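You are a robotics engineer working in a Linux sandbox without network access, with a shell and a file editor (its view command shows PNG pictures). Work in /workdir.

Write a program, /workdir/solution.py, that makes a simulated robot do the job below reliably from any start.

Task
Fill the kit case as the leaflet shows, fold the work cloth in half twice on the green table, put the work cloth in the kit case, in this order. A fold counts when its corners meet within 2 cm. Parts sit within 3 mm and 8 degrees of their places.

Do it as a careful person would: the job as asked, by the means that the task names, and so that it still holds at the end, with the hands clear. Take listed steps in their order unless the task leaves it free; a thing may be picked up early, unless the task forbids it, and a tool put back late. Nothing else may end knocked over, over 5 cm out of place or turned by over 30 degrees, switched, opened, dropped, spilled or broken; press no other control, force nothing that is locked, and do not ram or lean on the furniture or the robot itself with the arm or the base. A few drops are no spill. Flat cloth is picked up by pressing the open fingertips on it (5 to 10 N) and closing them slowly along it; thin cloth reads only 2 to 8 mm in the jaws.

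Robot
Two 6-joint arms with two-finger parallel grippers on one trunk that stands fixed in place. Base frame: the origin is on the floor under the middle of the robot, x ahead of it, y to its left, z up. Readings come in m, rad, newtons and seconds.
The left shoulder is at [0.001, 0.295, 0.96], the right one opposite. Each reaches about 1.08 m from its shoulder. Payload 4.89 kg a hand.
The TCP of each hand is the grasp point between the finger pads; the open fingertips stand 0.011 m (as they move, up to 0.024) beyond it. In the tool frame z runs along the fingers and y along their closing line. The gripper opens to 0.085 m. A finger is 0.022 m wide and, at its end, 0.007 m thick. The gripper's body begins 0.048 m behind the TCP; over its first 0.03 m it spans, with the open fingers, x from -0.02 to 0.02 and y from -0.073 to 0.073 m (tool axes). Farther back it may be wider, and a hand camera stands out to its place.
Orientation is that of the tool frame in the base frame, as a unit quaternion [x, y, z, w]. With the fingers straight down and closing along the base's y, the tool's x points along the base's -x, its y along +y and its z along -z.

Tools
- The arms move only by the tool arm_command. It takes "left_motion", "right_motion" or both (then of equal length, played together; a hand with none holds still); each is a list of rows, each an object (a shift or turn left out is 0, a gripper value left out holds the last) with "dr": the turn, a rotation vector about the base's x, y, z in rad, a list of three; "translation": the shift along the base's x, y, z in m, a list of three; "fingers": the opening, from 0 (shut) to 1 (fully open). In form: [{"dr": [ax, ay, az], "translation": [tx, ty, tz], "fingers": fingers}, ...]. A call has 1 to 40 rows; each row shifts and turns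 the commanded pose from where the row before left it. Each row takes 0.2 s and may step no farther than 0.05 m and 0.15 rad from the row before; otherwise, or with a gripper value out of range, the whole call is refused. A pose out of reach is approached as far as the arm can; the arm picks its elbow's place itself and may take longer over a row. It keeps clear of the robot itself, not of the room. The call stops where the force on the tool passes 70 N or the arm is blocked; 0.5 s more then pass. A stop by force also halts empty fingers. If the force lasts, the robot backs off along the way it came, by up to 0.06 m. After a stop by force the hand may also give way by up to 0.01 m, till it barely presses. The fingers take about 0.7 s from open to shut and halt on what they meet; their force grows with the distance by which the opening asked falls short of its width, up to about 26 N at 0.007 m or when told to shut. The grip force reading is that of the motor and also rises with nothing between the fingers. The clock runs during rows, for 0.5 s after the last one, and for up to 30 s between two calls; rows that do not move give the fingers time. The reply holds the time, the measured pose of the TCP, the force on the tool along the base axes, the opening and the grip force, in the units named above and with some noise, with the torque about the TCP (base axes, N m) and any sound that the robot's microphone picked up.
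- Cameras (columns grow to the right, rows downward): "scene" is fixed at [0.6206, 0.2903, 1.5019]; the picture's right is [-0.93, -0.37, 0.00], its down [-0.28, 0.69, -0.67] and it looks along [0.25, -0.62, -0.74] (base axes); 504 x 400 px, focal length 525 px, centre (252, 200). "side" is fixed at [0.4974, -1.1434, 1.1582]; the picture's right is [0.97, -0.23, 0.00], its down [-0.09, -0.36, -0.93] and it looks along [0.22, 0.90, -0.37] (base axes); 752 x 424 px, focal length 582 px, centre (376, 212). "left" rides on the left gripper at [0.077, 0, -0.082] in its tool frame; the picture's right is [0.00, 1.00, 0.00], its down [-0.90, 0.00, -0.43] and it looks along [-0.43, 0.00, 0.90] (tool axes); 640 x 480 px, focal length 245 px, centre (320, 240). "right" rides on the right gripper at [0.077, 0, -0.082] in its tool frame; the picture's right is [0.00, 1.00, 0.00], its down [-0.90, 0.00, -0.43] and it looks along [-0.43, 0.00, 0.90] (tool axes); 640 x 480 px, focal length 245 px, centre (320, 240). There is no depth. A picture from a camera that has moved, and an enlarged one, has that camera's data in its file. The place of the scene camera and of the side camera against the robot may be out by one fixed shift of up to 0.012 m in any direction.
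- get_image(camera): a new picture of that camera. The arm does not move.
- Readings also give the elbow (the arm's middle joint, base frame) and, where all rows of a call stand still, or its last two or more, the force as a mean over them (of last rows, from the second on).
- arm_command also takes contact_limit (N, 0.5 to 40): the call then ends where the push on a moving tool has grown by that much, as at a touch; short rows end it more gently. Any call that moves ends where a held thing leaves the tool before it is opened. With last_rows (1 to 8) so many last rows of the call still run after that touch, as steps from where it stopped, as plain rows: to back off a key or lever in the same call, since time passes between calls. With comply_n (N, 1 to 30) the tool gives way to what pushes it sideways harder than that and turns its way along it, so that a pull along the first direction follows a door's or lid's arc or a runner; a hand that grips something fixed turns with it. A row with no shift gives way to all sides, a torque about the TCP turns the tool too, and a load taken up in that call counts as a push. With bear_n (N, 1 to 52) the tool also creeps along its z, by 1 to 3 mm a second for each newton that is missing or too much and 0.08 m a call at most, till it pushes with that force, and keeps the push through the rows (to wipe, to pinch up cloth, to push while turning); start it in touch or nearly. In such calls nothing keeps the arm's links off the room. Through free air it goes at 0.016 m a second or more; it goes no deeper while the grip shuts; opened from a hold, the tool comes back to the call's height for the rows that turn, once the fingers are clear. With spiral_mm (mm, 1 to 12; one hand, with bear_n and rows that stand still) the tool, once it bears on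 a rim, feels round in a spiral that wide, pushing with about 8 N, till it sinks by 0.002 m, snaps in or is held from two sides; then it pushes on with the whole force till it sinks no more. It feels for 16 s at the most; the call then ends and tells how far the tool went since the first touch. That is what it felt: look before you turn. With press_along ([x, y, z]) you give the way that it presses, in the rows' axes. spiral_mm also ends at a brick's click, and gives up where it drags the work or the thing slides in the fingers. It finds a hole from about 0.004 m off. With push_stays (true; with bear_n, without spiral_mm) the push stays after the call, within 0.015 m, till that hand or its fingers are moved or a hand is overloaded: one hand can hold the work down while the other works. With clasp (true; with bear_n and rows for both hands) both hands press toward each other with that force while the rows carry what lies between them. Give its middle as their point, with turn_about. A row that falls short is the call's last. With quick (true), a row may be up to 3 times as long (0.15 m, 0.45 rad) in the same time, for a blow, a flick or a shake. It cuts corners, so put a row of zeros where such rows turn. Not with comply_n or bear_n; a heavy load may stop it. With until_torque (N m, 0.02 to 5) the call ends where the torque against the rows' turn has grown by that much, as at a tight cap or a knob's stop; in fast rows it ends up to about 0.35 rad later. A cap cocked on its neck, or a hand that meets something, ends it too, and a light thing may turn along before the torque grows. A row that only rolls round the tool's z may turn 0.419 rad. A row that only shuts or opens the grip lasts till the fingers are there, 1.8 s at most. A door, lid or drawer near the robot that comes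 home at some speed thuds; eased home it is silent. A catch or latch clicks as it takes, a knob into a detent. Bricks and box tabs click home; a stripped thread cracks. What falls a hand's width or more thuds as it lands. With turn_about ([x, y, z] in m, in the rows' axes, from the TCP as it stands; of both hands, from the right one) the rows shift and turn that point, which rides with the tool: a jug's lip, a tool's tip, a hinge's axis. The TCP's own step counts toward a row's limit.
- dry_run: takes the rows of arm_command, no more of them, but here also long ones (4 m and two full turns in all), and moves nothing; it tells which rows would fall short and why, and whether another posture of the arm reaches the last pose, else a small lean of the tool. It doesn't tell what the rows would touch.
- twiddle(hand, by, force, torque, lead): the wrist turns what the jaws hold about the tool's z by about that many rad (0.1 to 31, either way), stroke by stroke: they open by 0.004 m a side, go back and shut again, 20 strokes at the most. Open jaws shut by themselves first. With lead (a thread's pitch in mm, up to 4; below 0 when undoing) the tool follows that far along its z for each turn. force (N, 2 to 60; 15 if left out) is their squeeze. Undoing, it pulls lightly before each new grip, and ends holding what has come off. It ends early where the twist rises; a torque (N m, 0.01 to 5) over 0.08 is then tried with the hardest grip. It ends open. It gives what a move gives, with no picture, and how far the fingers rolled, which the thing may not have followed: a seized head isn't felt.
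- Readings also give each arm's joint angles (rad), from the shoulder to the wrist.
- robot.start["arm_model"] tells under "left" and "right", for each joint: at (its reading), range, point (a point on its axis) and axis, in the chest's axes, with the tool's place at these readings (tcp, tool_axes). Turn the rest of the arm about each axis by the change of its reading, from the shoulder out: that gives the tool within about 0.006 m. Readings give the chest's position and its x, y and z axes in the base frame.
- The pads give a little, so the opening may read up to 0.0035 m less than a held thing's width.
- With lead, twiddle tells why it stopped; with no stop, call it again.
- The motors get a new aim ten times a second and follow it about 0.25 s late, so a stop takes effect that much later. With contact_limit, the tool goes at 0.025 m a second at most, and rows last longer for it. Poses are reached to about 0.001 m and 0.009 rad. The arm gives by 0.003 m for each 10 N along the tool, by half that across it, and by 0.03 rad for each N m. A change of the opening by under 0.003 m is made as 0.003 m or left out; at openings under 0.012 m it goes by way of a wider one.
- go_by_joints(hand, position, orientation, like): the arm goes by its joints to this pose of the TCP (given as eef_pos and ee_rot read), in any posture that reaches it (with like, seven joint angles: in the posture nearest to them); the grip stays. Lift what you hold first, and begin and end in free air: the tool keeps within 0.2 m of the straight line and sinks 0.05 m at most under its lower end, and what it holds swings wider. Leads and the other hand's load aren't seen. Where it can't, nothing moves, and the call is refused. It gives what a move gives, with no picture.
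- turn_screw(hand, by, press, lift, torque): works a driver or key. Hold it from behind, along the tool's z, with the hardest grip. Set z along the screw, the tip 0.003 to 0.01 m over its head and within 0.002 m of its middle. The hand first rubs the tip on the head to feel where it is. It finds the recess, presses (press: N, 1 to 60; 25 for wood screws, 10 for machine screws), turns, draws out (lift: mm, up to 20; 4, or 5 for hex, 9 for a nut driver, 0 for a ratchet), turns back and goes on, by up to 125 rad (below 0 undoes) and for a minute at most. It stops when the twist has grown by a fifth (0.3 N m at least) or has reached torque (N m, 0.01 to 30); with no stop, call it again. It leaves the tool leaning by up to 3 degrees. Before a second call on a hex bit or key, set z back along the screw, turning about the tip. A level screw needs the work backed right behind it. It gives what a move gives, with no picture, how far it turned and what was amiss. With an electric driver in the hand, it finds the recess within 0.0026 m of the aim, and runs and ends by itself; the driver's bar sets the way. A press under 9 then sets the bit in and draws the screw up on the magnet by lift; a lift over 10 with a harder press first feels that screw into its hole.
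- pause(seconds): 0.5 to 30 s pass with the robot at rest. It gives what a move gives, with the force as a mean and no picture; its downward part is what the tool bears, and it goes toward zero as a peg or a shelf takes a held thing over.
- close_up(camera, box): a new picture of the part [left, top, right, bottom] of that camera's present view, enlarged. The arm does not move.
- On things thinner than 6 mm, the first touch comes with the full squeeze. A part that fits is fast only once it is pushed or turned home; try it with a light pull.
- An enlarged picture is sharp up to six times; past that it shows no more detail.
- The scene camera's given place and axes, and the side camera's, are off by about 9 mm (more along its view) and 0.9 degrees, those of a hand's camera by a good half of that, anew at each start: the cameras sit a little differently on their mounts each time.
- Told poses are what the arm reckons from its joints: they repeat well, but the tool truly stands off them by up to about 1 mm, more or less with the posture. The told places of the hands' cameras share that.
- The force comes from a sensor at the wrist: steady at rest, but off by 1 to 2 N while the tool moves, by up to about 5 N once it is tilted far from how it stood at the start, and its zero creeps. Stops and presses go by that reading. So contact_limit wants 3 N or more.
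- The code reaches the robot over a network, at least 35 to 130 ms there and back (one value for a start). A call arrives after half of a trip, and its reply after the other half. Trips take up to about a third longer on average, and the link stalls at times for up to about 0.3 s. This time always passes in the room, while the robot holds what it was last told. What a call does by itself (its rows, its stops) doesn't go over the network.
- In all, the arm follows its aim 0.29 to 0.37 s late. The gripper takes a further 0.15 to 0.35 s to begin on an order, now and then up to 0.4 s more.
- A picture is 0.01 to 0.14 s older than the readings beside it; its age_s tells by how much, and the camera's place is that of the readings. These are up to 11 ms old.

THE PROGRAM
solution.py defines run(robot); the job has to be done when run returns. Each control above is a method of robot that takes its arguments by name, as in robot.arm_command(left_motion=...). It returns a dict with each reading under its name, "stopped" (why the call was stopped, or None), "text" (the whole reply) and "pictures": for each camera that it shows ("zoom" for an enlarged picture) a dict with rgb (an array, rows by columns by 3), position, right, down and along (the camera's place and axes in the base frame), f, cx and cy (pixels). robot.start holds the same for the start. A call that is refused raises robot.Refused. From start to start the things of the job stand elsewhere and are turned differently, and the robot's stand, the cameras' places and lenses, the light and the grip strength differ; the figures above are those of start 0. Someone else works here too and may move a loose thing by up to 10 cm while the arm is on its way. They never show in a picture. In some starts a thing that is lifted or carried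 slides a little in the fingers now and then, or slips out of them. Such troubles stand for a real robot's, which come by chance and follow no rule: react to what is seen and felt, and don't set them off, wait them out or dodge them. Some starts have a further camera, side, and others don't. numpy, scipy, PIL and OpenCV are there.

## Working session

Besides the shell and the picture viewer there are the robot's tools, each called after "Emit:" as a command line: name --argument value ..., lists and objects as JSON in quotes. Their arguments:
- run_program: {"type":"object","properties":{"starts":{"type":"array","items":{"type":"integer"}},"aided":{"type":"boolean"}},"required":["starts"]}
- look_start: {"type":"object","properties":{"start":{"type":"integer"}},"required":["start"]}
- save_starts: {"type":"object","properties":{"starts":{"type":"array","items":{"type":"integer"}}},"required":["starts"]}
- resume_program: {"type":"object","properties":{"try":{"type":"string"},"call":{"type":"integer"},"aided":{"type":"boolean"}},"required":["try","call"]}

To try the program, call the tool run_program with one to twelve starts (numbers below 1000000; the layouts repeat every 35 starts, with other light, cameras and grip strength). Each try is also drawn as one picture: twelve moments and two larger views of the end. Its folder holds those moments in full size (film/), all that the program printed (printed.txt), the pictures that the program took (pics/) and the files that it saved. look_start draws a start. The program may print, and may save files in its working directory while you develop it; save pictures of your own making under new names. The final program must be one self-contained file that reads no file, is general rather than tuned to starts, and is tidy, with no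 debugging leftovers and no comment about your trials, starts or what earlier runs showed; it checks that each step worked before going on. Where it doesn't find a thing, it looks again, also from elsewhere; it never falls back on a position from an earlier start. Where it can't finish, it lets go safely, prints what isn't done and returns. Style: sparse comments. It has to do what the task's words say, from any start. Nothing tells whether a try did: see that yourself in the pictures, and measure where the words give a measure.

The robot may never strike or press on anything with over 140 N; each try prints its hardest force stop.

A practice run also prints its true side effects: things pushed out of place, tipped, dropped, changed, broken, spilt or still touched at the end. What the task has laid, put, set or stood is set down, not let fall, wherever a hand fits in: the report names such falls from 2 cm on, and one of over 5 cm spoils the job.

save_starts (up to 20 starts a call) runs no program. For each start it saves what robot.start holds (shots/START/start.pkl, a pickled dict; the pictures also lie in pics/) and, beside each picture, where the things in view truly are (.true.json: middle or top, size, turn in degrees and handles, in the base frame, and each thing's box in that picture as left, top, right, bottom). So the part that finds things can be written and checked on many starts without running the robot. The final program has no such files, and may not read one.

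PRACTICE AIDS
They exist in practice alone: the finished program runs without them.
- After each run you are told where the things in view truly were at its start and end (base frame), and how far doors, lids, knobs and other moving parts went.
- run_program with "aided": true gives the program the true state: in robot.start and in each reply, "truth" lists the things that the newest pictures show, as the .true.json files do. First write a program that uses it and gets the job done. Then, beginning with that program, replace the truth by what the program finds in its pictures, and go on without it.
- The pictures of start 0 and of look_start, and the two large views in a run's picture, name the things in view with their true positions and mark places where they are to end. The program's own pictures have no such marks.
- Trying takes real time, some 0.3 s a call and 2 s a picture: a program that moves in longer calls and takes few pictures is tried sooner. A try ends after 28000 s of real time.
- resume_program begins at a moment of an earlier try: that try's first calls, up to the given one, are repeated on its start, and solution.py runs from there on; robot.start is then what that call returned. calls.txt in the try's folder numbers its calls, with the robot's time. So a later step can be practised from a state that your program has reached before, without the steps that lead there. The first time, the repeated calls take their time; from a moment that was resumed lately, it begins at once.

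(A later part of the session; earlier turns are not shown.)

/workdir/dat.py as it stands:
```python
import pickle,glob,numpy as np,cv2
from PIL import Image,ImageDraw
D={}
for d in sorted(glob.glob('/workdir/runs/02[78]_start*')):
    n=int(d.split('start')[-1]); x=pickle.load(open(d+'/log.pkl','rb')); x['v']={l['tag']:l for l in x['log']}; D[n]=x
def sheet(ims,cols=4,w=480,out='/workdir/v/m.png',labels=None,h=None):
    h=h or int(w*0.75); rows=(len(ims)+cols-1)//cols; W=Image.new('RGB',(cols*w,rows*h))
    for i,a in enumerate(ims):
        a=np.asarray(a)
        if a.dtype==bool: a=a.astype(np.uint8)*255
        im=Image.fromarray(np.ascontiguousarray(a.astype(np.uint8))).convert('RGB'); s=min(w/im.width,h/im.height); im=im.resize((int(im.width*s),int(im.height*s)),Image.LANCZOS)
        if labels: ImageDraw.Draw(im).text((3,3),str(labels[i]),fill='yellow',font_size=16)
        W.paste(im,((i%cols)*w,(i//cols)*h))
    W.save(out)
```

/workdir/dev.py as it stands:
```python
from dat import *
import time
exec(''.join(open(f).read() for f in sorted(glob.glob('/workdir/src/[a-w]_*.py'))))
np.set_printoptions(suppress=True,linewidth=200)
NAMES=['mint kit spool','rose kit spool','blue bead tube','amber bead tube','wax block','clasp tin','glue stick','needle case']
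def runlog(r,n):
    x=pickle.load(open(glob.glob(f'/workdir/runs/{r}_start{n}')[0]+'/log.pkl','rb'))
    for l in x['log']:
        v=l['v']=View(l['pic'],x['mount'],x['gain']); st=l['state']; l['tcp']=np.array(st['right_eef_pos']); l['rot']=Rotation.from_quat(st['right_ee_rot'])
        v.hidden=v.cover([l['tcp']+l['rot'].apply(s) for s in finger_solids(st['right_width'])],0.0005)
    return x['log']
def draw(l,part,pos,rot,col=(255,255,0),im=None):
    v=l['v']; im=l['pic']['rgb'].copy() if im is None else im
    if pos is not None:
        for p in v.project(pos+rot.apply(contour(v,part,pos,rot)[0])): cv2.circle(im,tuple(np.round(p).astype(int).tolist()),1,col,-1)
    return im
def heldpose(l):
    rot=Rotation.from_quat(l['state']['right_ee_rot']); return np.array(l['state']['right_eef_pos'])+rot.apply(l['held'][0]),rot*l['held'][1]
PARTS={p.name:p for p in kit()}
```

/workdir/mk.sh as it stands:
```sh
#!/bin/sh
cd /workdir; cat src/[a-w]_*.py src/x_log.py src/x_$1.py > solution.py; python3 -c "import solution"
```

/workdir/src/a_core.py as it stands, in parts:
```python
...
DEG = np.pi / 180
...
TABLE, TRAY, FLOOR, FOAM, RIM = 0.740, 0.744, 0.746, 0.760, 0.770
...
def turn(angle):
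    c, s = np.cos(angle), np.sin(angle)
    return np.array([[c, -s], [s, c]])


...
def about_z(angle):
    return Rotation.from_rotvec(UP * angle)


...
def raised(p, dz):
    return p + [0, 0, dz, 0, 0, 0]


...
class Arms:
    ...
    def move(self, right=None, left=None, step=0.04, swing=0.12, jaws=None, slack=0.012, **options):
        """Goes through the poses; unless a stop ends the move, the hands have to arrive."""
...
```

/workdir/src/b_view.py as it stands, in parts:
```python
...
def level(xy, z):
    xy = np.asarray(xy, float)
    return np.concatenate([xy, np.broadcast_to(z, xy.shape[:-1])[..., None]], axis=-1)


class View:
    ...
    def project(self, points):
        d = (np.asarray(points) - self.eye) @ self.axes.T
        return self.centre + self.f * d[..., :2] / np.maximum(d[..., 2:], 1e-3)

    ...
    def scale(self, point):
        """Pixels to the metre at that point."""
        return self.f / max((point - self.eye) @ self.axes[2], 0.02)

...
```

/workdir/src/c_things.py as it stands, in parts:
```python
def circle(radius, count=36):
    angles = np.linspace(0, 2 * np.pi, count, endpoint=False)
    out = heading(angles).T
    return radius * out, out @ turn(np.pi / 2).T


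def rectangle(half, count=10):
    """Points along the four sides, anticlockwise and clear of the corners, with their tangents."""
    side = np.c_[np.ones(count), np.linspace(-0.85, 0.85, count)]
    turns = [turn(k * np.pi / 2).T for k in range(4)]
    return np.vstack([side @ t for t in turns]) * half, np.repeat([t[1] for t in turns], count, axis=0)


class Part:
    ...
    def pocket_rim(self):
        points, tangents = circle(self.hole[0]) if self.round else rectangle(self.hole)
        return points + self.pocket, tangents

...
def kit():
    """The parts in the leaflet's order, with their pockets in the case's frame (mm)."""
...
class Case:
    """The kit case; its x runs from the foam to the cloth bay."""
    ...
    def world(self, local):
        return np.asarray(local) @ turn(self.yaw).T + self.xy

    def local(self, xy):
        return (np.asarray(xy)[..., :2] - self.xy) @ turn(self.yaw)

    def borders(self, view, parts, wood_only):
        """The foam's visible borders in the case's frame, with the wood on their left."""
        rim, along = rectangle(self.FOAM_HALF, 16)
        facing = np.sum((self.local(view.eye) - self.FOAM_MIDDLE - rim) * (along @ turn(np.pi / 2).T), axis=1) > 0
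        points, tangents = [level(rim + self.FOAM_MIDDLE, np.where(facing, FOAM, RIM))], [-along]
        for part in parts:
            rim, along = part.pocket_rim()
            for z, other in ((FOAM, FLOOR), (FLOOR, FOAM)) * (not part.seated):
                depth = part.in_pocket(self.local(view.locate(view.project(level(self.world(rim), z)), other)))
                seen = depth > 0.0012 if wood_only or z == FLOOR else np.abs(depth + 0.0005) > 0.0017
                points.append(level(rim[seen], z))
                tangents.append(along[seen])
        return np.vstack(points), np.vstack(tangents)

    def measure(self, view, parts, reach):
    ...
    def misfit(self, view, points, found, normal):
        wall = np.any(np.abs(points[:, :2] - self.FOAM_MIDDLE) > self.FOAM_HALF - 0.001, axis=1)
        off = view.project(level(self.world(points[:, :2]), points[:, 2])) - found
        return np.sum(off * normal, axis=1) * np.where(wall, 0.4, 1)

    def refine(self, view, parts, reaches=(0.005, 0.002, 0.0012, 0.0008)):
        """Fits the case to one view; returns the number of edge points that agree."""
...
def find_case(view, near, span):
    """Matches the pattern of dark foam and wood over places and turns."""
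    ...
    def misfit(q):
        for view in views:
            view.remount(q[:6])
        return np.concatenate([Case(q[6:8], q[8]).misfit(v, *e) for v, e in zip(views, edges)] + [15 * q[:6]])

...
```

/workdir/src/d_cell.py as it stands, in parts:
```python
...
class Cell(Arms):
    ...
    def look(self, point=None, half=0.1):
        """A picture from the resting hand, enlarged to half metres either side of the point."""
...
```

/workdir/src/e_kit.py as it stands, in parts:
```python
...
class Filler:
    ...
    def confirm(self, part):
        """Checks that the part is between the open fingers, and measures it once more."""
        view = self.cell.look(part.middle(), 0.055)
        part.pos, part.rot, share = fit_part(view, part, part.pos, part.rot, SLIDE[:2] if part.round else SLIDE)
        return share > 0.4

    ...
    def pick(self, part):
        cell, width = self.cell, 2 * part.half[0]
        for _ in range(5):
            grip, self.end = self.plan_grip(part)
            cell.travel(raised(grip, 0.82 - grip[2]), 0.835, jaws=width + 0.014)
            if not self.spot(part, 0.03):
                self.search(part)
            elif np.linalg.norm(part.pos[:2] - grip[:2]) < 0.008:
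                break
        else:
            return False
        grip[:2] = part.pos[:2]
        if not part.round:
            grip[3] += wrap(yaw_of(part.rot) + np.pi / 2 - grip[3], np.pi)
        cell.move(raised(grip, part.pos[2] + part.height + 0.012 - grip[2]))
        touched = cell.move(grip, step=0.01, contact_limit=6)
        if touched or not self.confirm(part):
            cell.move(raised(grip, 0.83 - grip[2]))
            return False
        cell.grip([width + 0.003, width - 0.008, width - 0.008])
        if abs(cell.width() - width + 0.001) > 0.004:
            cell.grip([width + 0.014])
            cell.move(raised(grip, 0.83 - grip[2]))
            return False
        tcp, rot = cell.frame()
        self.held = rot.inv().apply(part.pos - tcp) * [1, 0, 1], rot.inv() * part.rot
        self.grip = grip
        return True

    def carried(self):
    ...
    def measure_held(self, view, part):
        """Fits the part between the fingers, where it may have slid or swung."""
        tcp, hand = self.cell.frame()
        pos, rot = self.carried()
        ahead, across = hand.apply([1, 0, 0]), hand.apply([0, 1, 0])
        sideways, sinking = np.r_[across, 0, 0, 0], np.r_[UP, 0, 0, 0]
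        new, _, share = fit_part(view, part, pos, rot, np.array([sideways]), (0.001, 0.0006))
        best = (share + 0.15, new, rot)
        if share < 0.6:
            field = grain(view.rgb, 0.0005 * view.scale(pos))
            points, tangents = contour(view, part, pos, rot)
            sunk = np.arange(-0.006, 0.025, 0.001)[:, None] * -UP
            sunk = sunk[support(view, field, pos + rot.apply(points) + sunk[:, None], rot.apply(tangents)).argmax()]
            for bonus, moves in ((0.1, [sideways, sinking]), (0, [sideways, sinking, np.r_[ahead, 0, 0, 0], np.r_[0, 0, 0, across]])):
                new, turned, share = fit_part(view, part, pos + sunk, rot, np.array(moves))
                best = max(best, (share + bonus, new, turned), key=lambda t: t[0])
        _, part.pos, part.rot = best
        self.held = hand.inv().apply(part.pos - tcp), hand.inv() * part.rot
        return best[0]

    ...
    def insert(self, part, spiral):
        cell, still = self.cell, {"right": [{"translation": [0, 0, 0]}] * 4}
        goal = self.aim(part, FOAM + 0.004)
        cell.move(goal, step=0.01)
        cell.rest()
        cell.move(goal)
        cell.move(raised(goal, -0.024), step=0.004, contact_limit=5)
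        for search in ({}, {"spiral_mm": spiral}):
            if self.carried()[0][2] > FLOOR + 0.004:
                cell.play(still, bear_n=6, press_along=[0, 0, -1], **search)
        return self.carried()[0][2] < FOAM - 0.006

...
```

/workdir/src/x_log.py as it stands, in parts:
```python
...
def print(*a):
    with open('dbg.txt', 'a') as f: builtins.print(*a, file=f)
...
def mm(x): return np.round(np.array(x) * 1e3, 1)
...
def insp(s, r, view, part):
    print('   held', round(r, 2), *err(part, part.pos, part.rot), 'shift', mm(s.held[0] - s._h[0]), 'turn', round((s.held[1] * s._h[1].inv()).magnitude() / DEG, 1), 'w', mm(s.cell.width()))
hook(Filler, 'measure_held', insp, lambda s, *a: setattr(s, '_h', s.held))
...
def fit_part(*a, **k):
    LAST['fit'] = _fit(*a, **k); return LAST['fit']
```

View /workdir/v/m.png

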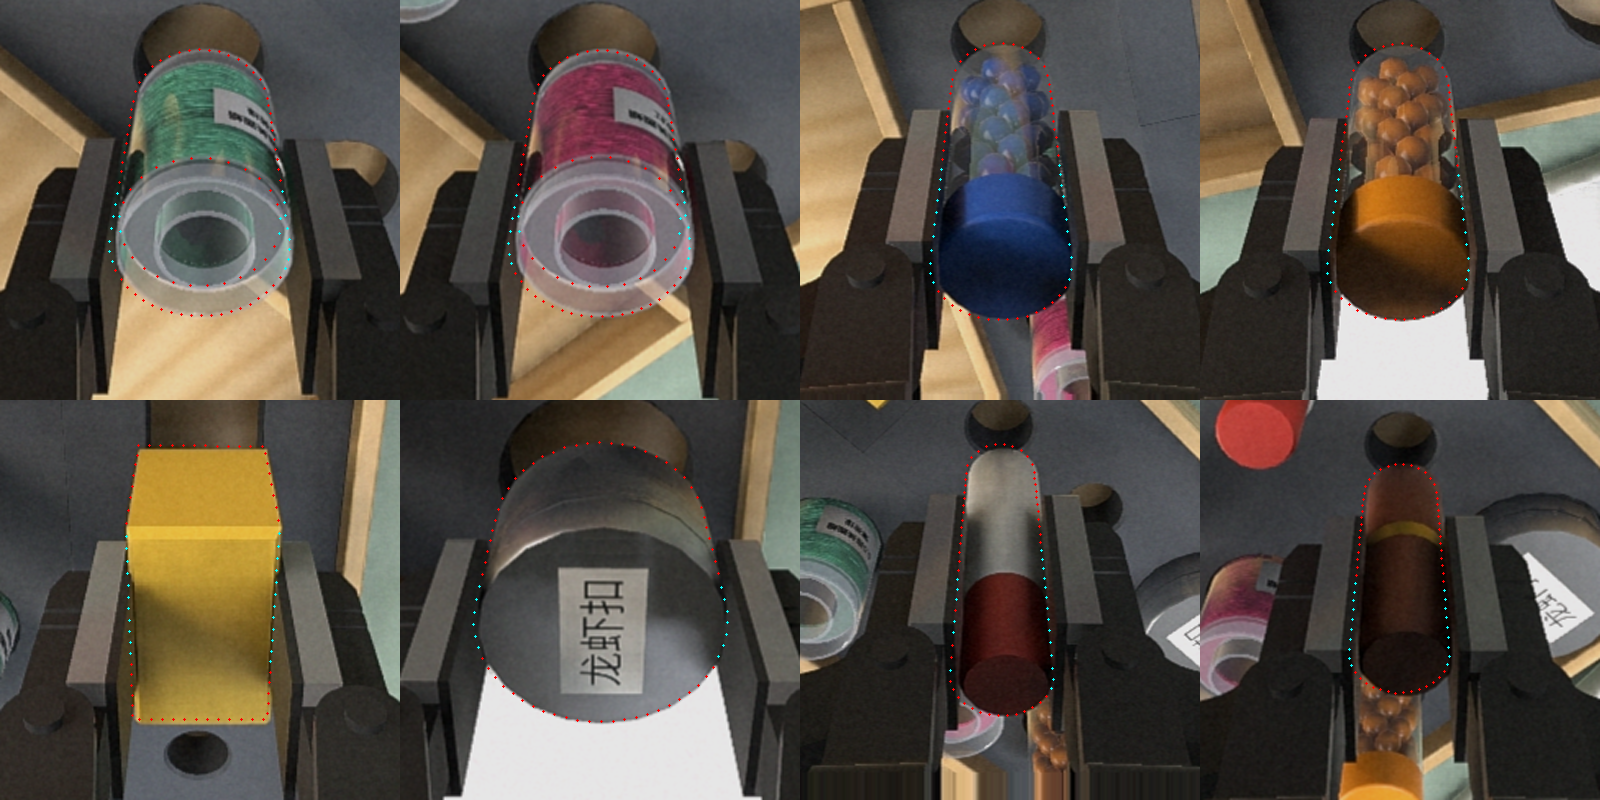

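```bash
cd /workdir && python3 - <<'E'
s=open('src/c_things.py').read()
old=s[s.index('        """The foam\'s visible borders'):s.index('        for part in parts:\n            rim, along = part.pocket_rim()')]
new='''        """The visible borders of the wood in the case's frame, with the wood on their left."""
        points, tangents = [], []
        for middle, half, sense, hidden, bare in ((self.FOAM_MIDDLE, self.FOAM_HALF, -1, RIM, FOAM),
                                                  (0, self.HALF, 1, TABLE, RIM)):
            rim, along = rectangle(half, 16)
            within = np.sum((self.local(view.eye) - middle - rim) * (along @ turn(np.pi / 2).T), axis=1) > 0
            points.append(level(rim + middle, np.where(within, bare, hidden)))
            tangents.append(sense * along)
'''
s=s.replace(old,new)
open('src/c_things.py','w').write(s)
E
cat > t11.py <<'E'
from dev import *
R=[]
for r,n in(('032',2),('032',5),('032',14),('032',18),('032',33),('034',1)):
    L=runlog(r,n); parts=kit(); i=[k for k,l in enumerate(L) if l['tag']][0]; views=[l['v'] for l in L[i-6:i]]; c=Case(*L[i]['case'])
    if r=='034': views+=[l['v'] for l in L if l['tag'].startswith('place')][:9]
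    for v in views:
        p,f,nr=c.measure(v,parts,0.0014); e=c.misfit(v,p,f,nr)/v.scale(level(c.xy,FOAM))*1e3/0.4; R.append(np.c_[p,e])
w=np.vstack(R)
for name,m in(('near',w[:,0]<-0.159),('far',w[:,0]>0.159),('left',w[:,1]>0.099),('right',w[:,1]<-0.099)):
    print(name,[(z,(m&(w[:,2]==z)).sum(),np.percentile(w[m&(w[:,2]==z),3],[10,25,50,75,90]).round(2)) for z in(TABLE,RIM) if (m&(w[:,2]==z)).any()])
l=[l for l in L if l['tag']=='place clasp tin']; ims=[]
for x in (l[0],l[2]):
    v=x['v']; c=Case(*l[1]['case']); im=x['pic']['rgb'].copy(); p,_=c.borders(v,parts,False)
    for q in v.project(level(c.world(p[:,:2]),p[:,2])): cv2.circle(im,tuple(np.round(q).astype(int).tolist()),1,(255,0,0),-1)
    ims.append(im)
sheet(ims,2,800)
E
python3 t11.py
```

```text
near [(0.74, np.int64(101), array([-0.26, -0.14, -0.04,  0.22,  0.8 ])), (0.77, np.int64(367), array([-0.03,  0.29,  0.62,  0.78,  0.94]))]
far [(0.77, np.int64(123), array([-0.01,  0.31,  0.52,  1.48,  1.72]))]
left [(0.74, np.int64(124), array([-0.48, -0.33, -0.2 , -0.04,  0.19])), (0.77, np.int64(266), array([0.45, 0.71, 0.89, 1.05, 1.21]))]
right [(0.74, np.int64(43), array([-0.74, -0.46, -0.21, -0.12, -0.05])), (0.77, np.int64(215), array([-0.17,  0.26,  0.72,  1.08,  1.35]))]
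```

View /workdir/v/m.png

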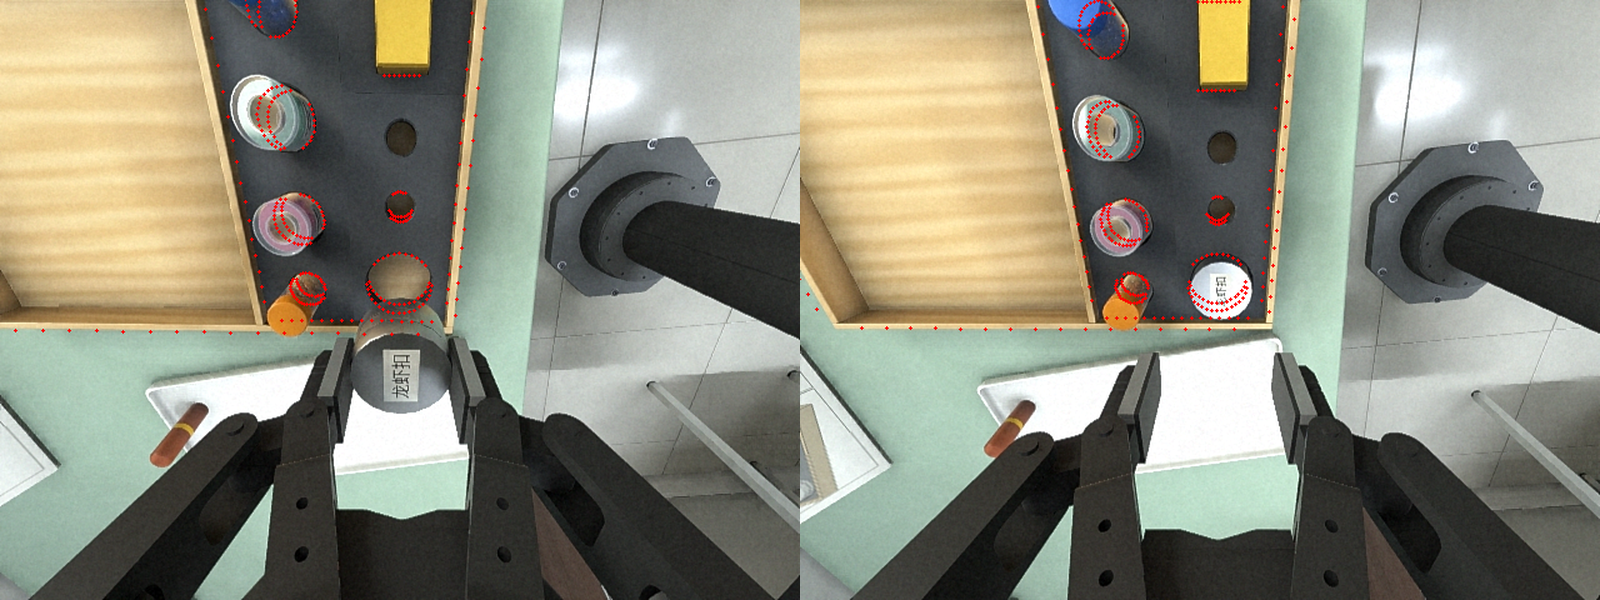

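```bash
cd /workdir && sed -i 's/seen = depth > 0.0012 if wood_only or z == FLOOR else np.abs(depth + 0.0005) > 0.0017/seen = (depth > 0) | (depth < -0.0022) \& (z == FOAM and not wood_only)/' src/c_things.py && cat > t11.py <<'E'
from dev import *
R=[]
for r,n in(('032',2),('032',5),('032',14),('032',18),('032',33),('034',1)):
    L=runlog(r,n); parts=kit(); i=[k for k,l in enumerate(L) if l['tag']][0]; views=[l['v'] for l in L[i-6:i-1]]; c=Case(*L[i]['case'])
    for v in views:
        p,f,nr=c.measure(v,parts,0.0035); e=c.misfit(v,p,f,nr)/np.array([v.scale(q) for q in level(c.world(p[:,:2]),p[:,2])])*1e3/0.4; R.append(np.c_[p,e])
w=np.vstack(R)
for name,m in(('near',w[:,0]<-0.159),('far',w[:,0]>0.159),('left',w[:,1]>0.099),('right',w[:,1]<-0.099),('fnear',abs(w[:,0]+0.1555)<1e-4),('ffar',abs(w[:,0]+0.0315)<1e-4),('fside',abs(abs(w[:,1])-0.0957)<1e-4)):
    print(name,[(z,int((m&(w[:,2]==z)).sum()),np.percentile(w[m&(w[:,2]==z),3],[10,25,50,75,90]).round(2).tolist()) for z in(TABLE,FOAM,RIM) if (m&(w[:,2]==z)).any()])
E
python3 t11.py
```

```text
near [(0.74, 103, [-0.12, -0.02, 0.06, 0.18, 0.32]), (0.77, 248, [0.04, 0.44, 0.7, 0.89, 1.01])]
far [(0.77, 24, [0.52, 0.57, 1.96, 2.09, 2.15])]
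left [(0.74, 29, [-0.27, 0.08, 0.29, 0.42, 0.52]), (0.77, 215, [0.37, 0.52, 0.92, 1.15, 1.24])]
right [(0.77, 131, [0.25, 0.49, 0.81, 1.0, 1.38])]
fnear [(0.76, 244, [-0.28, -0.2, -0.03, 0.24, 0.45]), (0.77, 142, [-0.57, -0.46, -0.32, -0.18, -0.11])]
ffar [(0.76, 442, [-0.31, -0.11, 0.11, 0.43, 0.8])]
fside [(0.76, 682, [-0.27, 0.12, 0.82, 1.5, 2.04]), (0.77, 23, [-0.77, -0.75, -0.16, -0.11, -0.09])]
```

```bash
cd /workdir && sed -i 's/(0, self.HALF, 1, TABLE, RIM)):/(0, self.HALF - 0.0007, 1, TABLE + 0.002, RIM)):/' src/c_things.py && cat > t11.py <<'E'
from dev import *
def go(r,n):
    L=runlog(r,n); parts=kit(); c0=None; last=None; out=[]
    for l in L:
        if not l['tag'].startswith('place'): continue
        k=list(PARTS).index(l['tag'][6:]); c=Case(*l['case']); c0=c0 or c; rel=l['state']['right_width']>2*parts[k].half[0]+0.002
        for j,p in enumerate(parts):
            p.seated=j<k+rel; p.pos=level(c.world(p.pocket),FLOOR) if p.seated else None; p.rot=about_z(c.yaw)
        if not rel: parts[k].pos,parts[k].rot=heldpose(l)
        low=l['state']['right_eef_pos'][2]<0.845
        if low: c=Case(last.xy+[0.001,-0.0005],last.yaw) if last else c; cnt=c.refine(l['v'],parts,(0.0015,0.0008))
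        else: c=find_case(l['v'],c.xy,0.14); cnt=c.refine(l['v'],parts)
        last=c; d=(c.world((-.09,0))-c0.world((-.09,0)))*1e3
        if l['tag']!=(out[-1][0] if out else ''): out.append([l['tag']])
        out[-1].append('%3d %5.1f %5.1f %5.2f'%(cnt,*d,(c.yaw-c0.yaw)/DEG))
    for o in out: print(o[0][6:12].ljust(6),' | '.join(o[1:]))
go('034',1)
E
python3 t11.py
```

```text
mint s 389  -0.4  -0.3  0.01 | 268  -0.5  -0.1 -0.03 | 383  -0.5   0.1  0.00
rose s 374  -0.2  -0.2 -0.02 | 219  -0.1  -0.3  0.01 | 349  -0.0  -0.3 -0.02
blue b 250  -0.7  -0.2 -0.03 | 151  -0.6   0.1 -0.08 | 226  -0.4  -0.2 -0.18
amber  255   0.2  -0.4 -0.06 | 158   0.4  -0.2  0.01 | 223   0.5   0.1 -0.09
wax bl 132  -0.8   0.4 -0.34 |  91  -0.3   0.4  0.00 | 209  -0.8   4.2 -0.15
clasp  142  -0.2   3.9 -0.14 |  77   0.2   3.6 -0.20 | 118  -3.0   4.3  0.37
glue s 154  -3.0   4.3  0.21 |  99  -3.3   4.3  0.16 | 118   3.2   7.4  0.10
needle 120   3.4   7.4  0.14 |  66   3.4   7.2  0.16 |  79   3.1   5.6  0.56 |  91   2.8   6.9  0.29
```

```bash
cd /workdir && python3 - <<'E'
s=open('src/e_kit.py').read()
a=s.index("        new, _, share = fit_part(view, part, pos, rot, np.array([sideways])"); b=s.index("        self.held = hand.inv().apply(part.pos - tcp), hand.inv() * part.rot")
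s=s[:a]+'''        part.pos, part.rot, share = fit_part(view, part, pos, rot, np.array([sideways]), (0.001, 0.0006))
'''+s[b:].replace("return best[0]","return share",1)
s=s.replace("cell.move(raised(goal, -0.024), step=0.004, contact_limit=5)","cell.move(raised(goal, -0.028), step=0.004, contact_limit=5)")
s=s.replace("        self.grip = grip\n","        self.grip = grip\n        self.reference = cell.look(part.middle(), 0.055)\n")
open('src/e_kit.py','w').write(s)
s=open('src/x_log.py').read()
s=s.replace("'shift', mm(s.held[0] - s._h[0]), 'turn', round((s.held[1] * s._h[1].inv()).magnitude() / DEG, 1), ","")
open('src/x_log.py','w').write(s)
E
./mk.sh kit
cat > an.py <<'E'
import sys,glob,re
import numpy as np
def nums(s): return [float(x) for x in re.findall(r'-?\d+\.?\d*',s)]
for d in sorted(glob.glob(f'runs/{sys.argv[1]}_start*'),key=lambda d:int(d.split('start')[-1])):
    t=open(d+'/dbg.txt').read(); blocks=re.split(r'\n(?=\w)',t); ok=0; spir=0; print('==',d)
    for b in blocks[1:]:
        L=b.split('\n'); keep=[]
        for l in L[1:]:
            n=nums(l); w=l.split()[0] if l.split() else ''
            if 'False' in l or (w=='held' and (max(map(abs,n[1:4]))>2.5 or n[4]>1)) or (w=='seat' and (abs(n[2])>2 or n[-1]>6)) or ('stop' in l and 'touch' not in l) or (w=='case' and max(map(abs,n[:2]))>6) or (w in('spot','confirm') and max(map(abs,n[-4:-1] if w=='spot' else n[:3]))>3) or (w=='sits' and (n[3]<0.5 or max(map(abs,n[:2]))>2)) or (w=='spot' and n[0]>0.03): keep.append(re.sub(r' +',' ',l.strip()).replace('. ',' ').replace('[ ','[')[:130])
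            spir+='went since' in l
        if keep or not L[0].endswith(']'): print(' ',L[0],'|',' | '.join(keep))
        else: ok+=1
    print('  plain:',ok,'spirals',spir)
E
```

```text
(no output)
```

Emit:
run_program --starts '[3,4,7,8,9,10,11,12]' --aided true

```text
start 3: the program ran to its end; ended at 309 s after 244 calls; force stops 0; side effects: none; picture: runs/035_start3/film.png
truly, at the start (base frame, m): kit case middle [0.789, -0.151, 0.755], turned -95.0 degrees; amber bead tube middle [0.804, 0.019, 0.772], turned -90.0 degrees; rose kit spool middle [0.74, 0.019, 0.766], turned -90.0 degrees; mint kit spool middle [0.804, 0.085, 0.766], turned -90.0 degrees; blue bead tube middle [0.74, 0.085, 0.772], turned -90.0 degrees; clasp tin middle [0.668, 0.021, 0.759], turned -90.0 degrees; needle case middle [0.862, 0.019, 0.77], turned -90.0 degrees; glue stick middle [0.862, 0.085, 0.775], turned -90.0 degrees; wax block middle [0.668, 0.088, 0.76], turned 0.0 degrees; work cloth middle [0.748, -0.417, 0.741], its own corners [[0.607, -0.289, 0.741], [0.619, -0.549, 0.741], [0.881, -0.54, 0.741], [0.869, -0.28, 0.741]], 100% lying open; green table top [0.9, 0.005, 0.74], turned -90.0 degrees; kit case top [0.853, -0.157, 0.746], turned -95.0 degrees; goods tray middle [0.758, 0.052, 0.746], turned -90.0 degrees; calculator middle [0.45, -0.73, 0.81], turned 174.0 degrees; rubber stamp middle [0.48, -0.85, 0.839], turned -172.0 degrees; teal t-shirt middle [0.758, 0.367, 0.762], its own corners (two of the hem, then the upper outer ends) [[0.706, 0.36, 0.745], [0.725, 0.368, 0.742], [0.795, 0.309, 0.741], [0.673, 0.445, 0.741]], the middle of its top edge [0.805, 0.411, 0.742], 23% lying open
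truly, at the end (base frame, m): kit case middle [0.788, -0.146, 0.755], turned -96.0 degrees; amber bead tube middle [0.734, -0.068, 0.774], turned -96.0 degrees; rose kit spool middle [0.73, -0.114, 0.768], turned -92.0 degrees; mint kit spool middle [0.724, -0.166, 0.768], turned -96.0 degrees; blue bead tube middle [0.72, -0.211, 0.774], turned -97.0 degrees; clasp tin middle [0.673, -0.066, 0.761], turned -96.0 degrees; needle case middle [0.668, -0.116, 0.772], turned -93.0 degrees; glue stick middle [0.664, -0.152, 0.777], turned -96.0 degrees; wax block middle [0.66, -0.2, 0.762], turned -96.0 degrees; work cloth middle [0.748, -0.417, 0.741], its own corners [[0.607, -0.289, 0.741], [0.619, -0.549, 0.741], [0.881, -0.54, 0.741], [0.869, -0.28, 0.741]], 100% lying open; green table top [0.9, 0.005, 0.74], turned -90.0 degrees; kit case top [0.852, -0.152, 0.746], turned -96.0 degrees; goods tray middle [0.758, 0.052, 0.746], turned -90.0 degrees; kit leaflet middle [1.1, 0.018, 0.873], turned -95.0 degrees; teal t-shirt middle [0.758, 0.367, 0.762], its own corners (two of the hem, then the upper outer ends) [[0.706, 0.36, 0.745], [0.725, 0.368, 0.742], [0.795, 0.309, 0.741], [0.673, 0.445, 0.741]], the middle of its top edge [0.805, 0.411, 0.742], 23% lying open

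start 4: the program ran to its end; ended at 339 s after 227 calls; force stops 0; side effects: none; picture: runs/035_start4/film.png
truly, at the start (base frame, m): kit case middle [0.748, -0.143, 0.755], turned -92.0 degrees; amber bead tube middle [0.801, 0.017, 0.772], turned -90.0 degrees; rose kit spool middle [0.737, 0.017, 0.766], turned -90.0 degrees; mint kit spool middle [0.801, 0.083, 0.766], turned -90.0 degrees; blue bead tube middle [0.737, 0.083, 0.772], turned -90.0 degrees; clasp tin middle [0.665, 0.018, 0.759], turned -90.0 degrees; needle case middle [0.859, 0.017, 0.77], turned -90.0 degrees; glue stick middle [0.859, 0.083, 0.775], turned -90.0 degrees; wax block middle [0.665, 0.085, 0.76], turned 0.0 degrees; work cloth middle [0.775, -0.455, 0.741], its own corners [[0.651, -0.31, 0.741], [0.631, -0.569, 0.741], [0.892, -0.593, 0.741], [0.913, -0.334, 0.741]], 100% lying open; green table top [0.9, 0.005, 0.74], turned -90.0 degrees; kit case top [0.812, -0.145, 0.746], turned -92.0 degrees; goods tray middle [0.755, 0.05, 0.746], turned -90.0 degrees; calculator middle [0.45, -0.73, 0.81], turned 174.0 degrees; teal t-shirt middle [0.757, 0.367, 0.762], its own corners (two of the hem, then the upper outer ends) [[0.706, 0.36, 0.745], [0.725, 0.369, 0.742], [0.795, 0.31, 0.741], [0.673, 0.445, 0.741]], the middle of its top edge [0.805, 0.411, 0.742], 23% lying open
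truly, at the end (base frame, m): kit case middle [0.757, -0.139, 0.755], turned -92.0 degrees; amber bead tube middle [0.698, -0.064, 0.774], turned -96.0 degrees; rose kit spool middle [0.697, -0.111, 0.768], turned -94.0 degrees; mint kit spool middle [0.695, -0.162, 0.768], turned -93.0 degrees; blue bead tube middle [0.693, -0.208, 0.774], turned -93.0 degrees; clasp tin middle [0.638, -0.067, 0.761], turned -92.0 degrees; needle case middle [0.635, -0.116, 0.772], turned -92.0 degrees; glue stick middle [0.634, -0.153, 0.777], turned -92.0 degrees; wax block middle [0.632, -0.201, 0.762], turned -92.0 degrees; work cloth middle [0.775, -0.455, 0.741], its own corners [[0.651, -0.31, 0.741], [0.631, -0.569, 0.741], [0.892, -0.593, 0.741], [0.913, -0.334, 0.741]], 100% lying open; green table top [0.9, 0.005, 0.74], turned -90.0 degrees; kit case top [0.821, -0.142, 0.746], turned -92.0 degrees; goods tray middle [0.755, 0.05, 0.746], turned -90.0 degrees; kit leaflet middle [1.064, -0.139, 0.873], turned -94.0 degrees; teal t-shirt middle [0.757, 0.367, 0.762], its own corners (two of the hem, then the upper outer ends) [[0.706, 0.36, 0.745], [0.725, 0.369, 0.742], [0.795, 0.31, 0.741], [0.673, 0.445, 0.741]], the middle of its top edge [0.805, 0.411, 0.742], 23% lying open

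start 7: the program ran to its end; ended at 290 s after 243 calls; force stops 0; side effects: none; picture: runs/035_start7/film.png
truly, at the start (base frame, m): kit case middle [0.765, -0.241, 0.755], turned -90.0 degrees; amber bead tube middle [0.801, -0.083, 0.772], turned -90.0 degrees; rose kit spool middle [0.737, -0.083, 0.766], turned -90.0 degrees; mint kit spool middle [0.801, -0.017, 0.766], turned -90.0 degrees; blue bead tube middle [0.737, -0.017, 0.772], turned -90.0 degrees; clasp tin middle [0.665, -0.082, 0.759], turned -90.0 degrees; needle case middle [0.859, -0.083, 0.77], turned -90.0 degrees; glue stick middle [0.859, -0.017, 0.775], turned -90.0 degrees; wax block middle [0.665, -0.015, 0.76], turned 0.0 degrees; work cloth middle [0.761, -0.551, 0.741], its own corners [[0.627, -0.415, 0.741], [0.624, -0.675, 0.741], [0.887, -0.682, 0.741], [0.89, -0.421, 0.741]], 100% lying open; green table top [0.9, -0.095, 0.74], turned -90.0 degrees; kit case top [0.829, -0.241, 0.746], turned -90.0 degrees; goods tray middle [0.755, -0.05, 0.746], turned -90.0 degrees; teal t-shirt middle [0.757, 0.267, 0.762], its own corners (two of the hem, then the upper outer ends) [[0.706, 0.26, 0.745], [0.725, 0.268, 0.742], [0.795, 0.209, 0.741], [0.673, 0.345, 0.741]], the middle of its top edge [0.805, 0.311, 0.742], 23% lying open
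truly, at the end (base frame, m): kit case middle [0.766, -0.238, 0.755], turned -90.0 degrees; amber bead tube middle [0.704, -0.166, 0.774], turned -90.0 degrees; rose kit spool middle [0.704, -0.213, 0.768], turned -90.0 degrees; mint kit spool middle [0.703, -0.264, 0.768], turned -89.0 degrees; blue bead tube middle [0.704, -0.31, 0.774], turned -90.0 degrees; clasp tin middle [0.643, -0.17, 0.761], turned -89.0 degrees; needle case middle [0.642, -0.221, 0.772], turned -90.0 degrees; glue stick middle [0.643, -0.256, 0.777], turned -90.0 degrees; wax block middle [0.643, -0.306, 0.762], turned -89.0 degrees; work cloth middle [0.761, -0.551, 0.741], its own corners [[0.627, -0.415, 0.741], [0.624, -0.675, 0.741], [0.887, -0.682, 0.741], [0.89, -0.421, 0.741]], 100% lying open; green table top [0.9, -0.095, 0.74], turned -90.0 degrees; kit case top [0.83, -0.238, 0.746], turned -90.0 degrees; goods tray middle [0.755, -0.05, 0.746], turned -90.0 degrees; kit leaflet middle [1.081, -0.292, 0.873], turned -96.0 degrees; teal t-shirt middle [0.757, 0.267, 0.762], its own corners (two of the hem, then the upper outer ends) [[0.706, 0.26, 0.745], [0.725, 0.268, 0.742], [0.795, 0.209, 0.741], [0.673, 0.345, 0.741]], the middle of its top edge [0.805, 0.311, 0.742], 23% lying open

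start 8: the program ran to its end; ended at 302 s after 223 calls; force stops 0; side effects: none; picture: runs/035_start8/film.png
truly, at the start (base frame, m): kit case middle [0.783, -0.14, 0.755], turned -90.0 degrees; amber bead tube middle [0.79, 0.021, 0.772], turned -88.0 degrees; rose kit spool middle [0.726, 0.018, 0.766], turned -88.0 degrees; mint kit spool middle [0.787, 0.086, 0.766], turned -88.0 degrees; blue bead tube middle [0.723, 0.084, 0.772], turned -88.0 degrees; clasp tin middle [0.654, 0.016, 0.759], turned -88.0 degrees; needle case middle [0.848, 0.023, 0.77], turned -88.0 degrees; glue stick middle [0.845, 0.089, 0.775], turned -88.0 degrees; wax block middle [0.651, 0.083, 0.76], turned 2.0 degrees; work cloth middle [0.837, -0.445, 0.741], its own corners [[0.689, -0.324, 0.741], [0.714, -0.583, 0.741], [0.975, -0.562, 0.741], [0.951, -0.303, 0.741]], 100% lying open; green table top [0.9, 0.005, 0.74], turned -90.0 degrees; kit case top [0.847, -0.14, 0.746], turned -90.0 degrees; goods tray middle [0.742, 0.052, 0.746], turned -88.0 degrees; teal t-shirt middle [0.757, 0.367, 0.762], its own corners (two of the hem, then the upper outer ends) [[0.706, 0.36, 0.745], [0.725, 0.369, 0.742], [0.795, 0.31, 0.741], [0.673, 0.445, 0.741]], the middle of its top edge [0.805, 0.411, 0.742], 23% lying open; calculator middle [0.45, -0.73, 0.81], turned 174.0 degrees
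truly, at the end (base frame, m): kit case middle [0.788, -0.136, 0.755], turned -90.0 degrees; amber bead tube middle [0.727, -0.063, 0.774], turned -90.0 degrees; rose kit spool middle [0.727, -0.11, 0.768], turned -92.0 degrees; mint kit spool middle [0.727, -0.161, 0.768], turned -90.0 degrees; blue bead tube middle [0.726, -0.208, 0.774], turned -90.0 degrees; clasp tin middle [0.666, -0.068, 0.761], turned -91.0 degrees; needle case middle [0.666, -0.118, 0.772], turned -91.0 degrees; glue stick middle [0.665, -0.154, 0.777], turned -92.0 degrees; wax block middle [0.666, -0.202, 0.762], turned -90.0 degrees; work cloth middle [0.837, -0.445, 0.741], its own corners [[0.689, -0.324, 0.741], [0.714, -0.583, 0.741], [0.975, -0.562, 0.741], [0.951, -0.303, 0.741]], 100% lying open; green table top [0.9, 0.005, 0.74], turned -90.0 degrees; kit case top [0.852, -0.136, 0.746], turned -90.0 degrees; goods tray middle [0.742, 0.052, 0.746], turned -88.0 degrees; kit leaflet middle [1.075, 0.0, 0.873], turned -91.0 degrees; teal t-shirt middle [0.757, 0.367, 0.762], its own corners (two of the hem, then the upper outer ends) [[0.706, 0.36, 0.745], [0.725, 0.369, 0.742], [0.795, 0.31, 0.741], [0.673, 0.445, 0.741]], the middle of its top edge [0.805, 0.411, 0.742], 23% lying open

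start 9: the program ran to its end; ended at 307 s after 223 calls; force stops 0; side effects: none; picture: runs/035_start9/film.png
truly, at the start (base frame, m): kit case middle [0.787, -0.198, 0.755], turned -88.0 degrees; amber bead tube middle [0.801, -0.033, 0.772], turned -90.0 degrees; rose kit spool middle [0.737, -0.033, 0.766], turned -90.0 degrees; mint kit spool middle [0.801, 0.033, 0.766], turned -90.0 degrees; blue bead tube middle [0.737, 0.033, 0.772], turned -90.0 degrees; clasp tin middle [0.665, -0.032, 0.759], turned -90.0 degrees; needle case middle [0.859, -0.033, 0.77], turned -90.0 degrees; glue stick middle [0.859, 0.033, 0.775], turned -90.0 degrees; wax block middle [0.665, 0.035, 0.76], turned 0.0 degrees; work cloth middle [0.803, -0.477, 0.741], its own corners [[0.644, -0.37, 0.741], [0.693, -0.626, 0.741], [0.952, -0.58, 0.741], [0.903, -0.325, 0.741]], 100% lying open; green table top [0.9, -0.045, 0.74], turned -90.0 degrees; kit case top [0.851, -0.196, 0.746], turned -88.0 degrees; goods tray middle [0.755, 0.0, 0.746], turned -90.0 degrees; teal t-shirt middle [0.757, 0.317, 0.762], its own corners (two of the hem, then the upper outer ends) [[0.706, 0.31, 0.745], [0.725, 0.319, 0.742], [0.795, 0.26, 0.741], [0.673, 0.395, 0.741]], the middle of its top edge [0.805, 0.361, 0.742], 23% lying open; calculator middle [0.45, -0.78, 0.81], turned 174.0 degrees
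truly, at the end (base frame, m): kit case middle [0.789, -0.191, 0.755], turned -88.0 degrees; amber bead tube middle [0.725, -0.121, 0.774], turned -88.0 degrees; rose kit spool middle [0.727, -0.168, 0.768], turned -88.0 degrees; mint kit spool middle [0.728, -0.219, 0.768], turned -88.0 degrees; blue bead tube middle [0.73, -0.265, 0.774], turned -92.0 degrees; clasp tin middle [0.665, -0.127, 0.761], turned -89.0 degrees; needle case middle [0.666, -0.177, 0.772], turned -88.0 degrees; glue stick middle [0.667, -0.213, 0.777], turned -89.0 degrees; wax block middle [0.668, -0.261, 0.762], turned -87.0 degrees; work cloth middle [0.803, -0.477, 0.741], its own corners [[0.644, -0.37, 0.741], [0.693, -0.626, 0.741], [0.952, -0.58, 0.741], [0.903, -0.325, 0.741]], 100% lying open; green table top [0.9, -0.045, 0.74], turned -90.0 degrees; kit case top [0.853, -0.189, 0.746], turned -88.0 degrees; goods tray middle [0.755, 0.0, 0.746], turned -90.0 degrees; kit leaflet middle [1.11, -0.091, 0.873], turned -92.0 degrees; teal t-shirt middle [0.757, 0.317, 0.762], its own corners (two of the hem, then the upper outer ends) [[0.706, 0.31, 0.745], [0.725, 0.319, 0.742], [0.795, 0.26, 0.741], [0.673, 0.395, 0.741]], the middle of its top edge [0.805, 0.361, 0.742], 23% lying open

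start 10: the program ran to its end; ended at 269 s after 221 calls; force stops 0; side effects: none; picture: runs/035_start10/film.png
truly, at the start (base frame, m): kit case middle [0.78, -0.146, 0.755], turned -93.0 degrees; amber bead tube middle [0.801, 0.017, 0.772], turned -90.0 degrees; rose kit spool middle [0.737, 0.017, 0.766], turned -90.0 degrees; mint kit spool middle [0.801, 0.083, 0.766], turned -90.0 degrees; blue bead tube middle [0.737, 0.083, 0.772], turned -90.0 degrees; clasp tin middle [0.665, 0.018, 0.759], turned -90.0 degrees; needle case middle [0.859, 0.017, 0.77], turned -90.0 degrees; glue stick middle [0.859, 0.083, 0.775], turned -90.0 degrees; wax block middle [0.665, 0.085, 0.76], turned 0.0 degrees; work cloth middle [0.735, -0.424, 0.741], its own corners [[0.613, -0.277, 0.741], [0.589, -0.536, 0.741], [0.85, -0.564, 0.741], [0.874, -0.305, 0.741]], 100% lying open; green table top [0.9, 0.005, 0.74], turned -90.0 degrees; kit case top [0.844, -0.15, 0.746], turned -93.0 degrees; goods tray middle [0.755, 0.05, 0.746], turned -90.0 degrees; teal t-shirt middle [0.757, 0.367, 0.762], its own corners (two of the hem, then the upper outer ends) [[0.706, 0.36, 0.745], [0.725, 0.369, 0.742], [0.795, 0.31, 0.741], [0.673, 0.445, 0.741]], the middle of its top edge [0.805, 0.411, 0.742], 23% lying open
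truly, at the end (base frame, m): kit case middle [0.777, -0.145, 0.755], turned -93.0 degrees; amber bead tube middle [0.718, -0.07, 0.774], turned -92.0 degrees; rose kit spool middle [0.716, -0.116, 0.768], turned -91.0 degrees; mint kit spool middle [0.714, -0.169, 0.768], turned -93.0 degrees; blue bead tube middle [0.712, -0.214, 0.774], turned -92.0 degrees; clasp tin middle [0.658, -0.072, 0.761], turned -92.0 degrees; needle case middle [0.655, -0.122, 0.772], turned -92.0 degrees; glue stick middle [0.654, -0.158, 0.777], turned -93.0 degrees; wax block middle [0.65, -0.207, 0.762], turned -92.0 degrees; work cloth middle [0.735, -0.424, 0.741], its own corners [[0.613, -0.277, 0.741], [0.589, -0.536, 0.741], [0.85, -0.564, 0.741], [0.874, -0.305, 0.741]], 100% lying open; green table top [0.9, 0.005, 0.74], turned -90.0 degrees; kit case top [0.841, -0.148, 0.746], turned -93.0 degrees; goods tray middle [0.755, 0.05, 0.746], turned -90.0 degrees; kit leaflet middle [1.105, -0.136, 0.873], turned -87.0 degrees; teal t-shirt middle [0.757, 0.367, 0.762], its own corners (two of the hem, then the upper outer ends) [[0.706, 0.36, 0.745], [0.725, 0.369, 0.742], [0.795, 0.31, 0.741], [0.673, 0.445, 0.741]], the middle of its top edge [0.805, 0.411, 0.742], 23% lying open

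start 11: the program ran to its end; ended at 270 s after 221 calls; force stops 0; side effects: none; picture: runs/035_start11/film.png
truly, at the start (base frame, m): kit case middle [0.778, -0.158, 0.755], turned -89.0 degrees; amber bead tube middle [0.806, 0.018, 0.772], turned -94.0 degrees; rose kit spool middle [0.742, 0.022, 0.766], turned -94.0 degrees; mint kit spool middle [0.81, 0.084, 0.766], turned -94.0 degrees; blue bead tube middle [0.747, 0.088, 0.772], turned -94.0 degrees; clasp tin middle [0.671, 0.027, 0.759], turned -94.0 degrees; needle case middle [0.864, 0.014, 0.77], turned -94.0 degrees; glue stick middle [0.868, 0.08, 0.775], turned -94.0 degrees; wax block middle [0.675, 0.094, 0.76], turned -4.0 degrees; work cloth middle [0.795, -0.442, 0.741], its own corners [[0.672, -0.296, 0.741], [0.649, -0.555, 0.741], [0.911, -0.582, 0.741], [0.933, -0.323, 0.741]], 100% lying open; green table top [0.9, 0.005, 0.74], turned -90.0 degrees; kit case top [0.842, -0.157, 0.746], turned -89.0 degrees; goods tray middle [0.762, 0.054, 0.746], turned -94.0 degrees; teal t-shirt middle [0.758, 0.367, 0.762], its own corners (two of the hem, then the upper outer ends) [[0.706, 0.36, 0.745], [0.725, 0.368, 0.742], [0.795, 0.309, 0.741], [0.673, 0.445, 0.741]], the middle of its top edge [0.805, 0.411, 0.742], 23% lying open; calculator middle [0.45, -0.73, 0.81], turned 174.0 degrees
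truly, at the end (base frame, m): kit case middle [0.779, -0.157, 0.755], turned -89.0 degrees; amber bead tube middle [0.716, -0.085, 0.774], turned -89.0 degrees; rose kit spool middle [0.717, -0.131, 0.768], turned -89.0 degrees; mint kit spool middle [0.717, -0.184, 0.768], turned -89.0 degrees; blue bead tube middle [0.717, -0.229, 0.774], turned -89.0 degrees; clasp tin middle [0.656, -0.09, 0.761], turned -88.0 degrees; needle case middle [0.656, -0.14, 0.772], turned -89.0 degrees; glue stick middle [0.656, -0.176, 0.777], turned -89.0 degrees; wax block middle [0.656, -0.226, 0.762], turned -89.0 degrees; work cloth middle [0.795, -0.442, 0.741], its own corners [[0.672, -0.296, 0.741], [0.649, -0.555, 0.741], [0.911, -0.582, 0.741], [0.933, -0.323, 0.741]], 100% lying open; green table top [0.9, 0.005, 0.74], turned -90.0 degrees; kit case top [0.843, -0.156, 0.746], turned -89.0 degrees; goods tray middle [0.762, 0.054, 0.746], turned -94.0 degrees; kit leaflet middle [1.087, -0.158, 0.873], turned -82.0 degrees; teal t-shirt middle [0.758, 0.367, 0.762], its own corners (two of the hem, then the upper outer ends) [[0.706, 0.36, 0.745], [0.725, 0.368, 0.742], [0.795, 0.309, 0.741], [0.673, 0.445, 0.741]], the middle of its top edge [0.805, 0.411, 0.742], 23% lying open

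start 12: the program ran to its end; ended at 281 s after 224 calls; force stops 0; side effects: none; picture: runs/035_start12/film.png
truly, at the start (base frame, m): kit case middle [0.752, -0.158, 0.755], turned -93.0 degrees; amber bead tube middle [0.836, 0.016, 0.772], turned -85.0 degrees; rose kit spool middle [0.772, 0.011, 0.766], turned -85.0 degrees; mint kit spool middle [0.83, 0.082, 0.766], turned -85.0 degrees; blue bead tube middle [0.766, 0.076, 0.772], turned -85.0 degrees; clasp tin middle [0.7, 0.006, 0.759], turned -85.0 degrees; needle case middle [0.893, 0.021, 0.77], turned -85.0 degrees; glue stick middle [0.888, 0.087, 0.775], turned -85.0 degrees; wax block middle [0.694, 0.072, 0.76], turned 5.0 degrees; work cloth middle [0.707, -0.404, 0.741], its own corners [[0.573, -0.269, 0.741], [0.571, -0.529, 0.741], [0.834, -0.535, 0.741], [0.836, -0.274, 0.741]], 100% lying open; green table top [0.9, 0.005, 0.74], turned -90.0 degrees; kit case top [0.816, -0.161, 0.746], turned -93.0 degrees; goods tray middle [0.787, 0.045, 0.746], turned -85.0 degrees; teal t-shirt middle [0.757, 0.367, 0.762], its own corners (two of the hem, then the upper outer ends) [[0.706, 0.36, 0.745], [0.725, 0.369, 0.742], [0.795, 0.31, 0.741], [0.673, 0.445, 0.741]], the middle of its top edge [0.805, 0.411, 0.742], 23% lying open; calculator middle [0.45, -0.73, 0.81], turned 174.0 degrees
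truly, at the end (base frame, m): kit case middle [0.751, -0.154, 0.755], turned -92.0 degrees; amber bead tube middle [0.692, -0.079, 0.774], turned -93.0 degrees; rose kit spool middle [0.69, -0.125, 0.768], turned -93.0 degrees; mint kit spool middle [0.687, -0.178, 0.768], turned -93.0 degrees; blue bead tube middle [0.686, -0.223, 0.774], turned -93.0 degrees; clasp tin middle [0.632, -0.081, 0.761], turned -92.0 degrees; needle case middle [0.629, -0.131, 0.772], turned -92.0 degrees; glue stick middle [0.628, -0.167, 0.777], turned -92.0 degrees; wax block middle [0.625, -0.215, 0.762], turned 88.0 degrees; work cloth middle [0.707, -0.404, 0.741], its own corners [[0.573, -0.269, 0.741], [0.571, -0.529, 0.741], [0.834, -0.535, 0.741], [0.836, -0.274, 0.741]], 100% lying open; green table top [0.9, 0.005, 0.74], turned -90.0 degrees; kit case top [0.815, -0.157, 0.746], turned -92.0 degrees; goods tray middle [0.787, 0.045, 0.746], turned -85.0 degrees; kit leaflet middle [1.071, -0.057, 0.873], turned -90.0 degrees; teal t-shirt middle [0.757, 0.367, 0.762], its own corners (two of the hem, then the upper outer ends) [[0.706, 0.36, 0.745], [0.725, 0.369, 0.742], [0.795, 0.31, 0.741], [0.673, 0.445, 0.741]], the middle of its top edge [0.805, 0.411, 0.742], 23% lying open
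```

```bash
cd /workdir && python3 an.py 035
```

```text
== runs/035_start3
  needle case [216] | seat True [0.3 -0.1 3.4] [-0.3 0 0.1] calls 5
  plain: 7 spirals 2
== runs/035_start4
  plain: 8 spirals 4
== runs/035_start7
  needle case [216] | sits True [-0.6 2.2 0 ] 0.69 [1.5 -2.8 0 ] tilt 0
  plain: 7 spirals 2
== runs/035_start8
  plain: 8 spirals 2
== runs/035_start9
  needle case [196] | sits True [-0.6 2.1 0 ] 0.56 [0.6 -1.4 0 ] tilt 0
  plain: 7 spirals 2
== runs/035_start10
  rose spool [48] | held 0.32 [-1.1 0 -2.8] tilt 0 w 28.9 | seat True [-0.6 -0.3 -2.9] [-0.4 -0.3 1.3] calls 4
  wax block [120] | seat True [0.4 0.2 2.8] [1.1 -0.2 0.1] calls 4
  glue stick [168] | held 0.46 [-2.6 -1.9 -0.4] tilt 0 w 16.0
  plain: 5 spirals 1
== runs/035_start11
  clasp tin [144] | seat True [-0.2 0.2 3 ] [0.4 0.3 0.7] calls 4
  plain: 7 spirals 1
== runs/035_start12
  glue stick [168] | sits True [-0.9 -1.3 0 ] 0.4 [-0.2 0.3 0 ] tilt 0
  plain: 7 spirals 1
```

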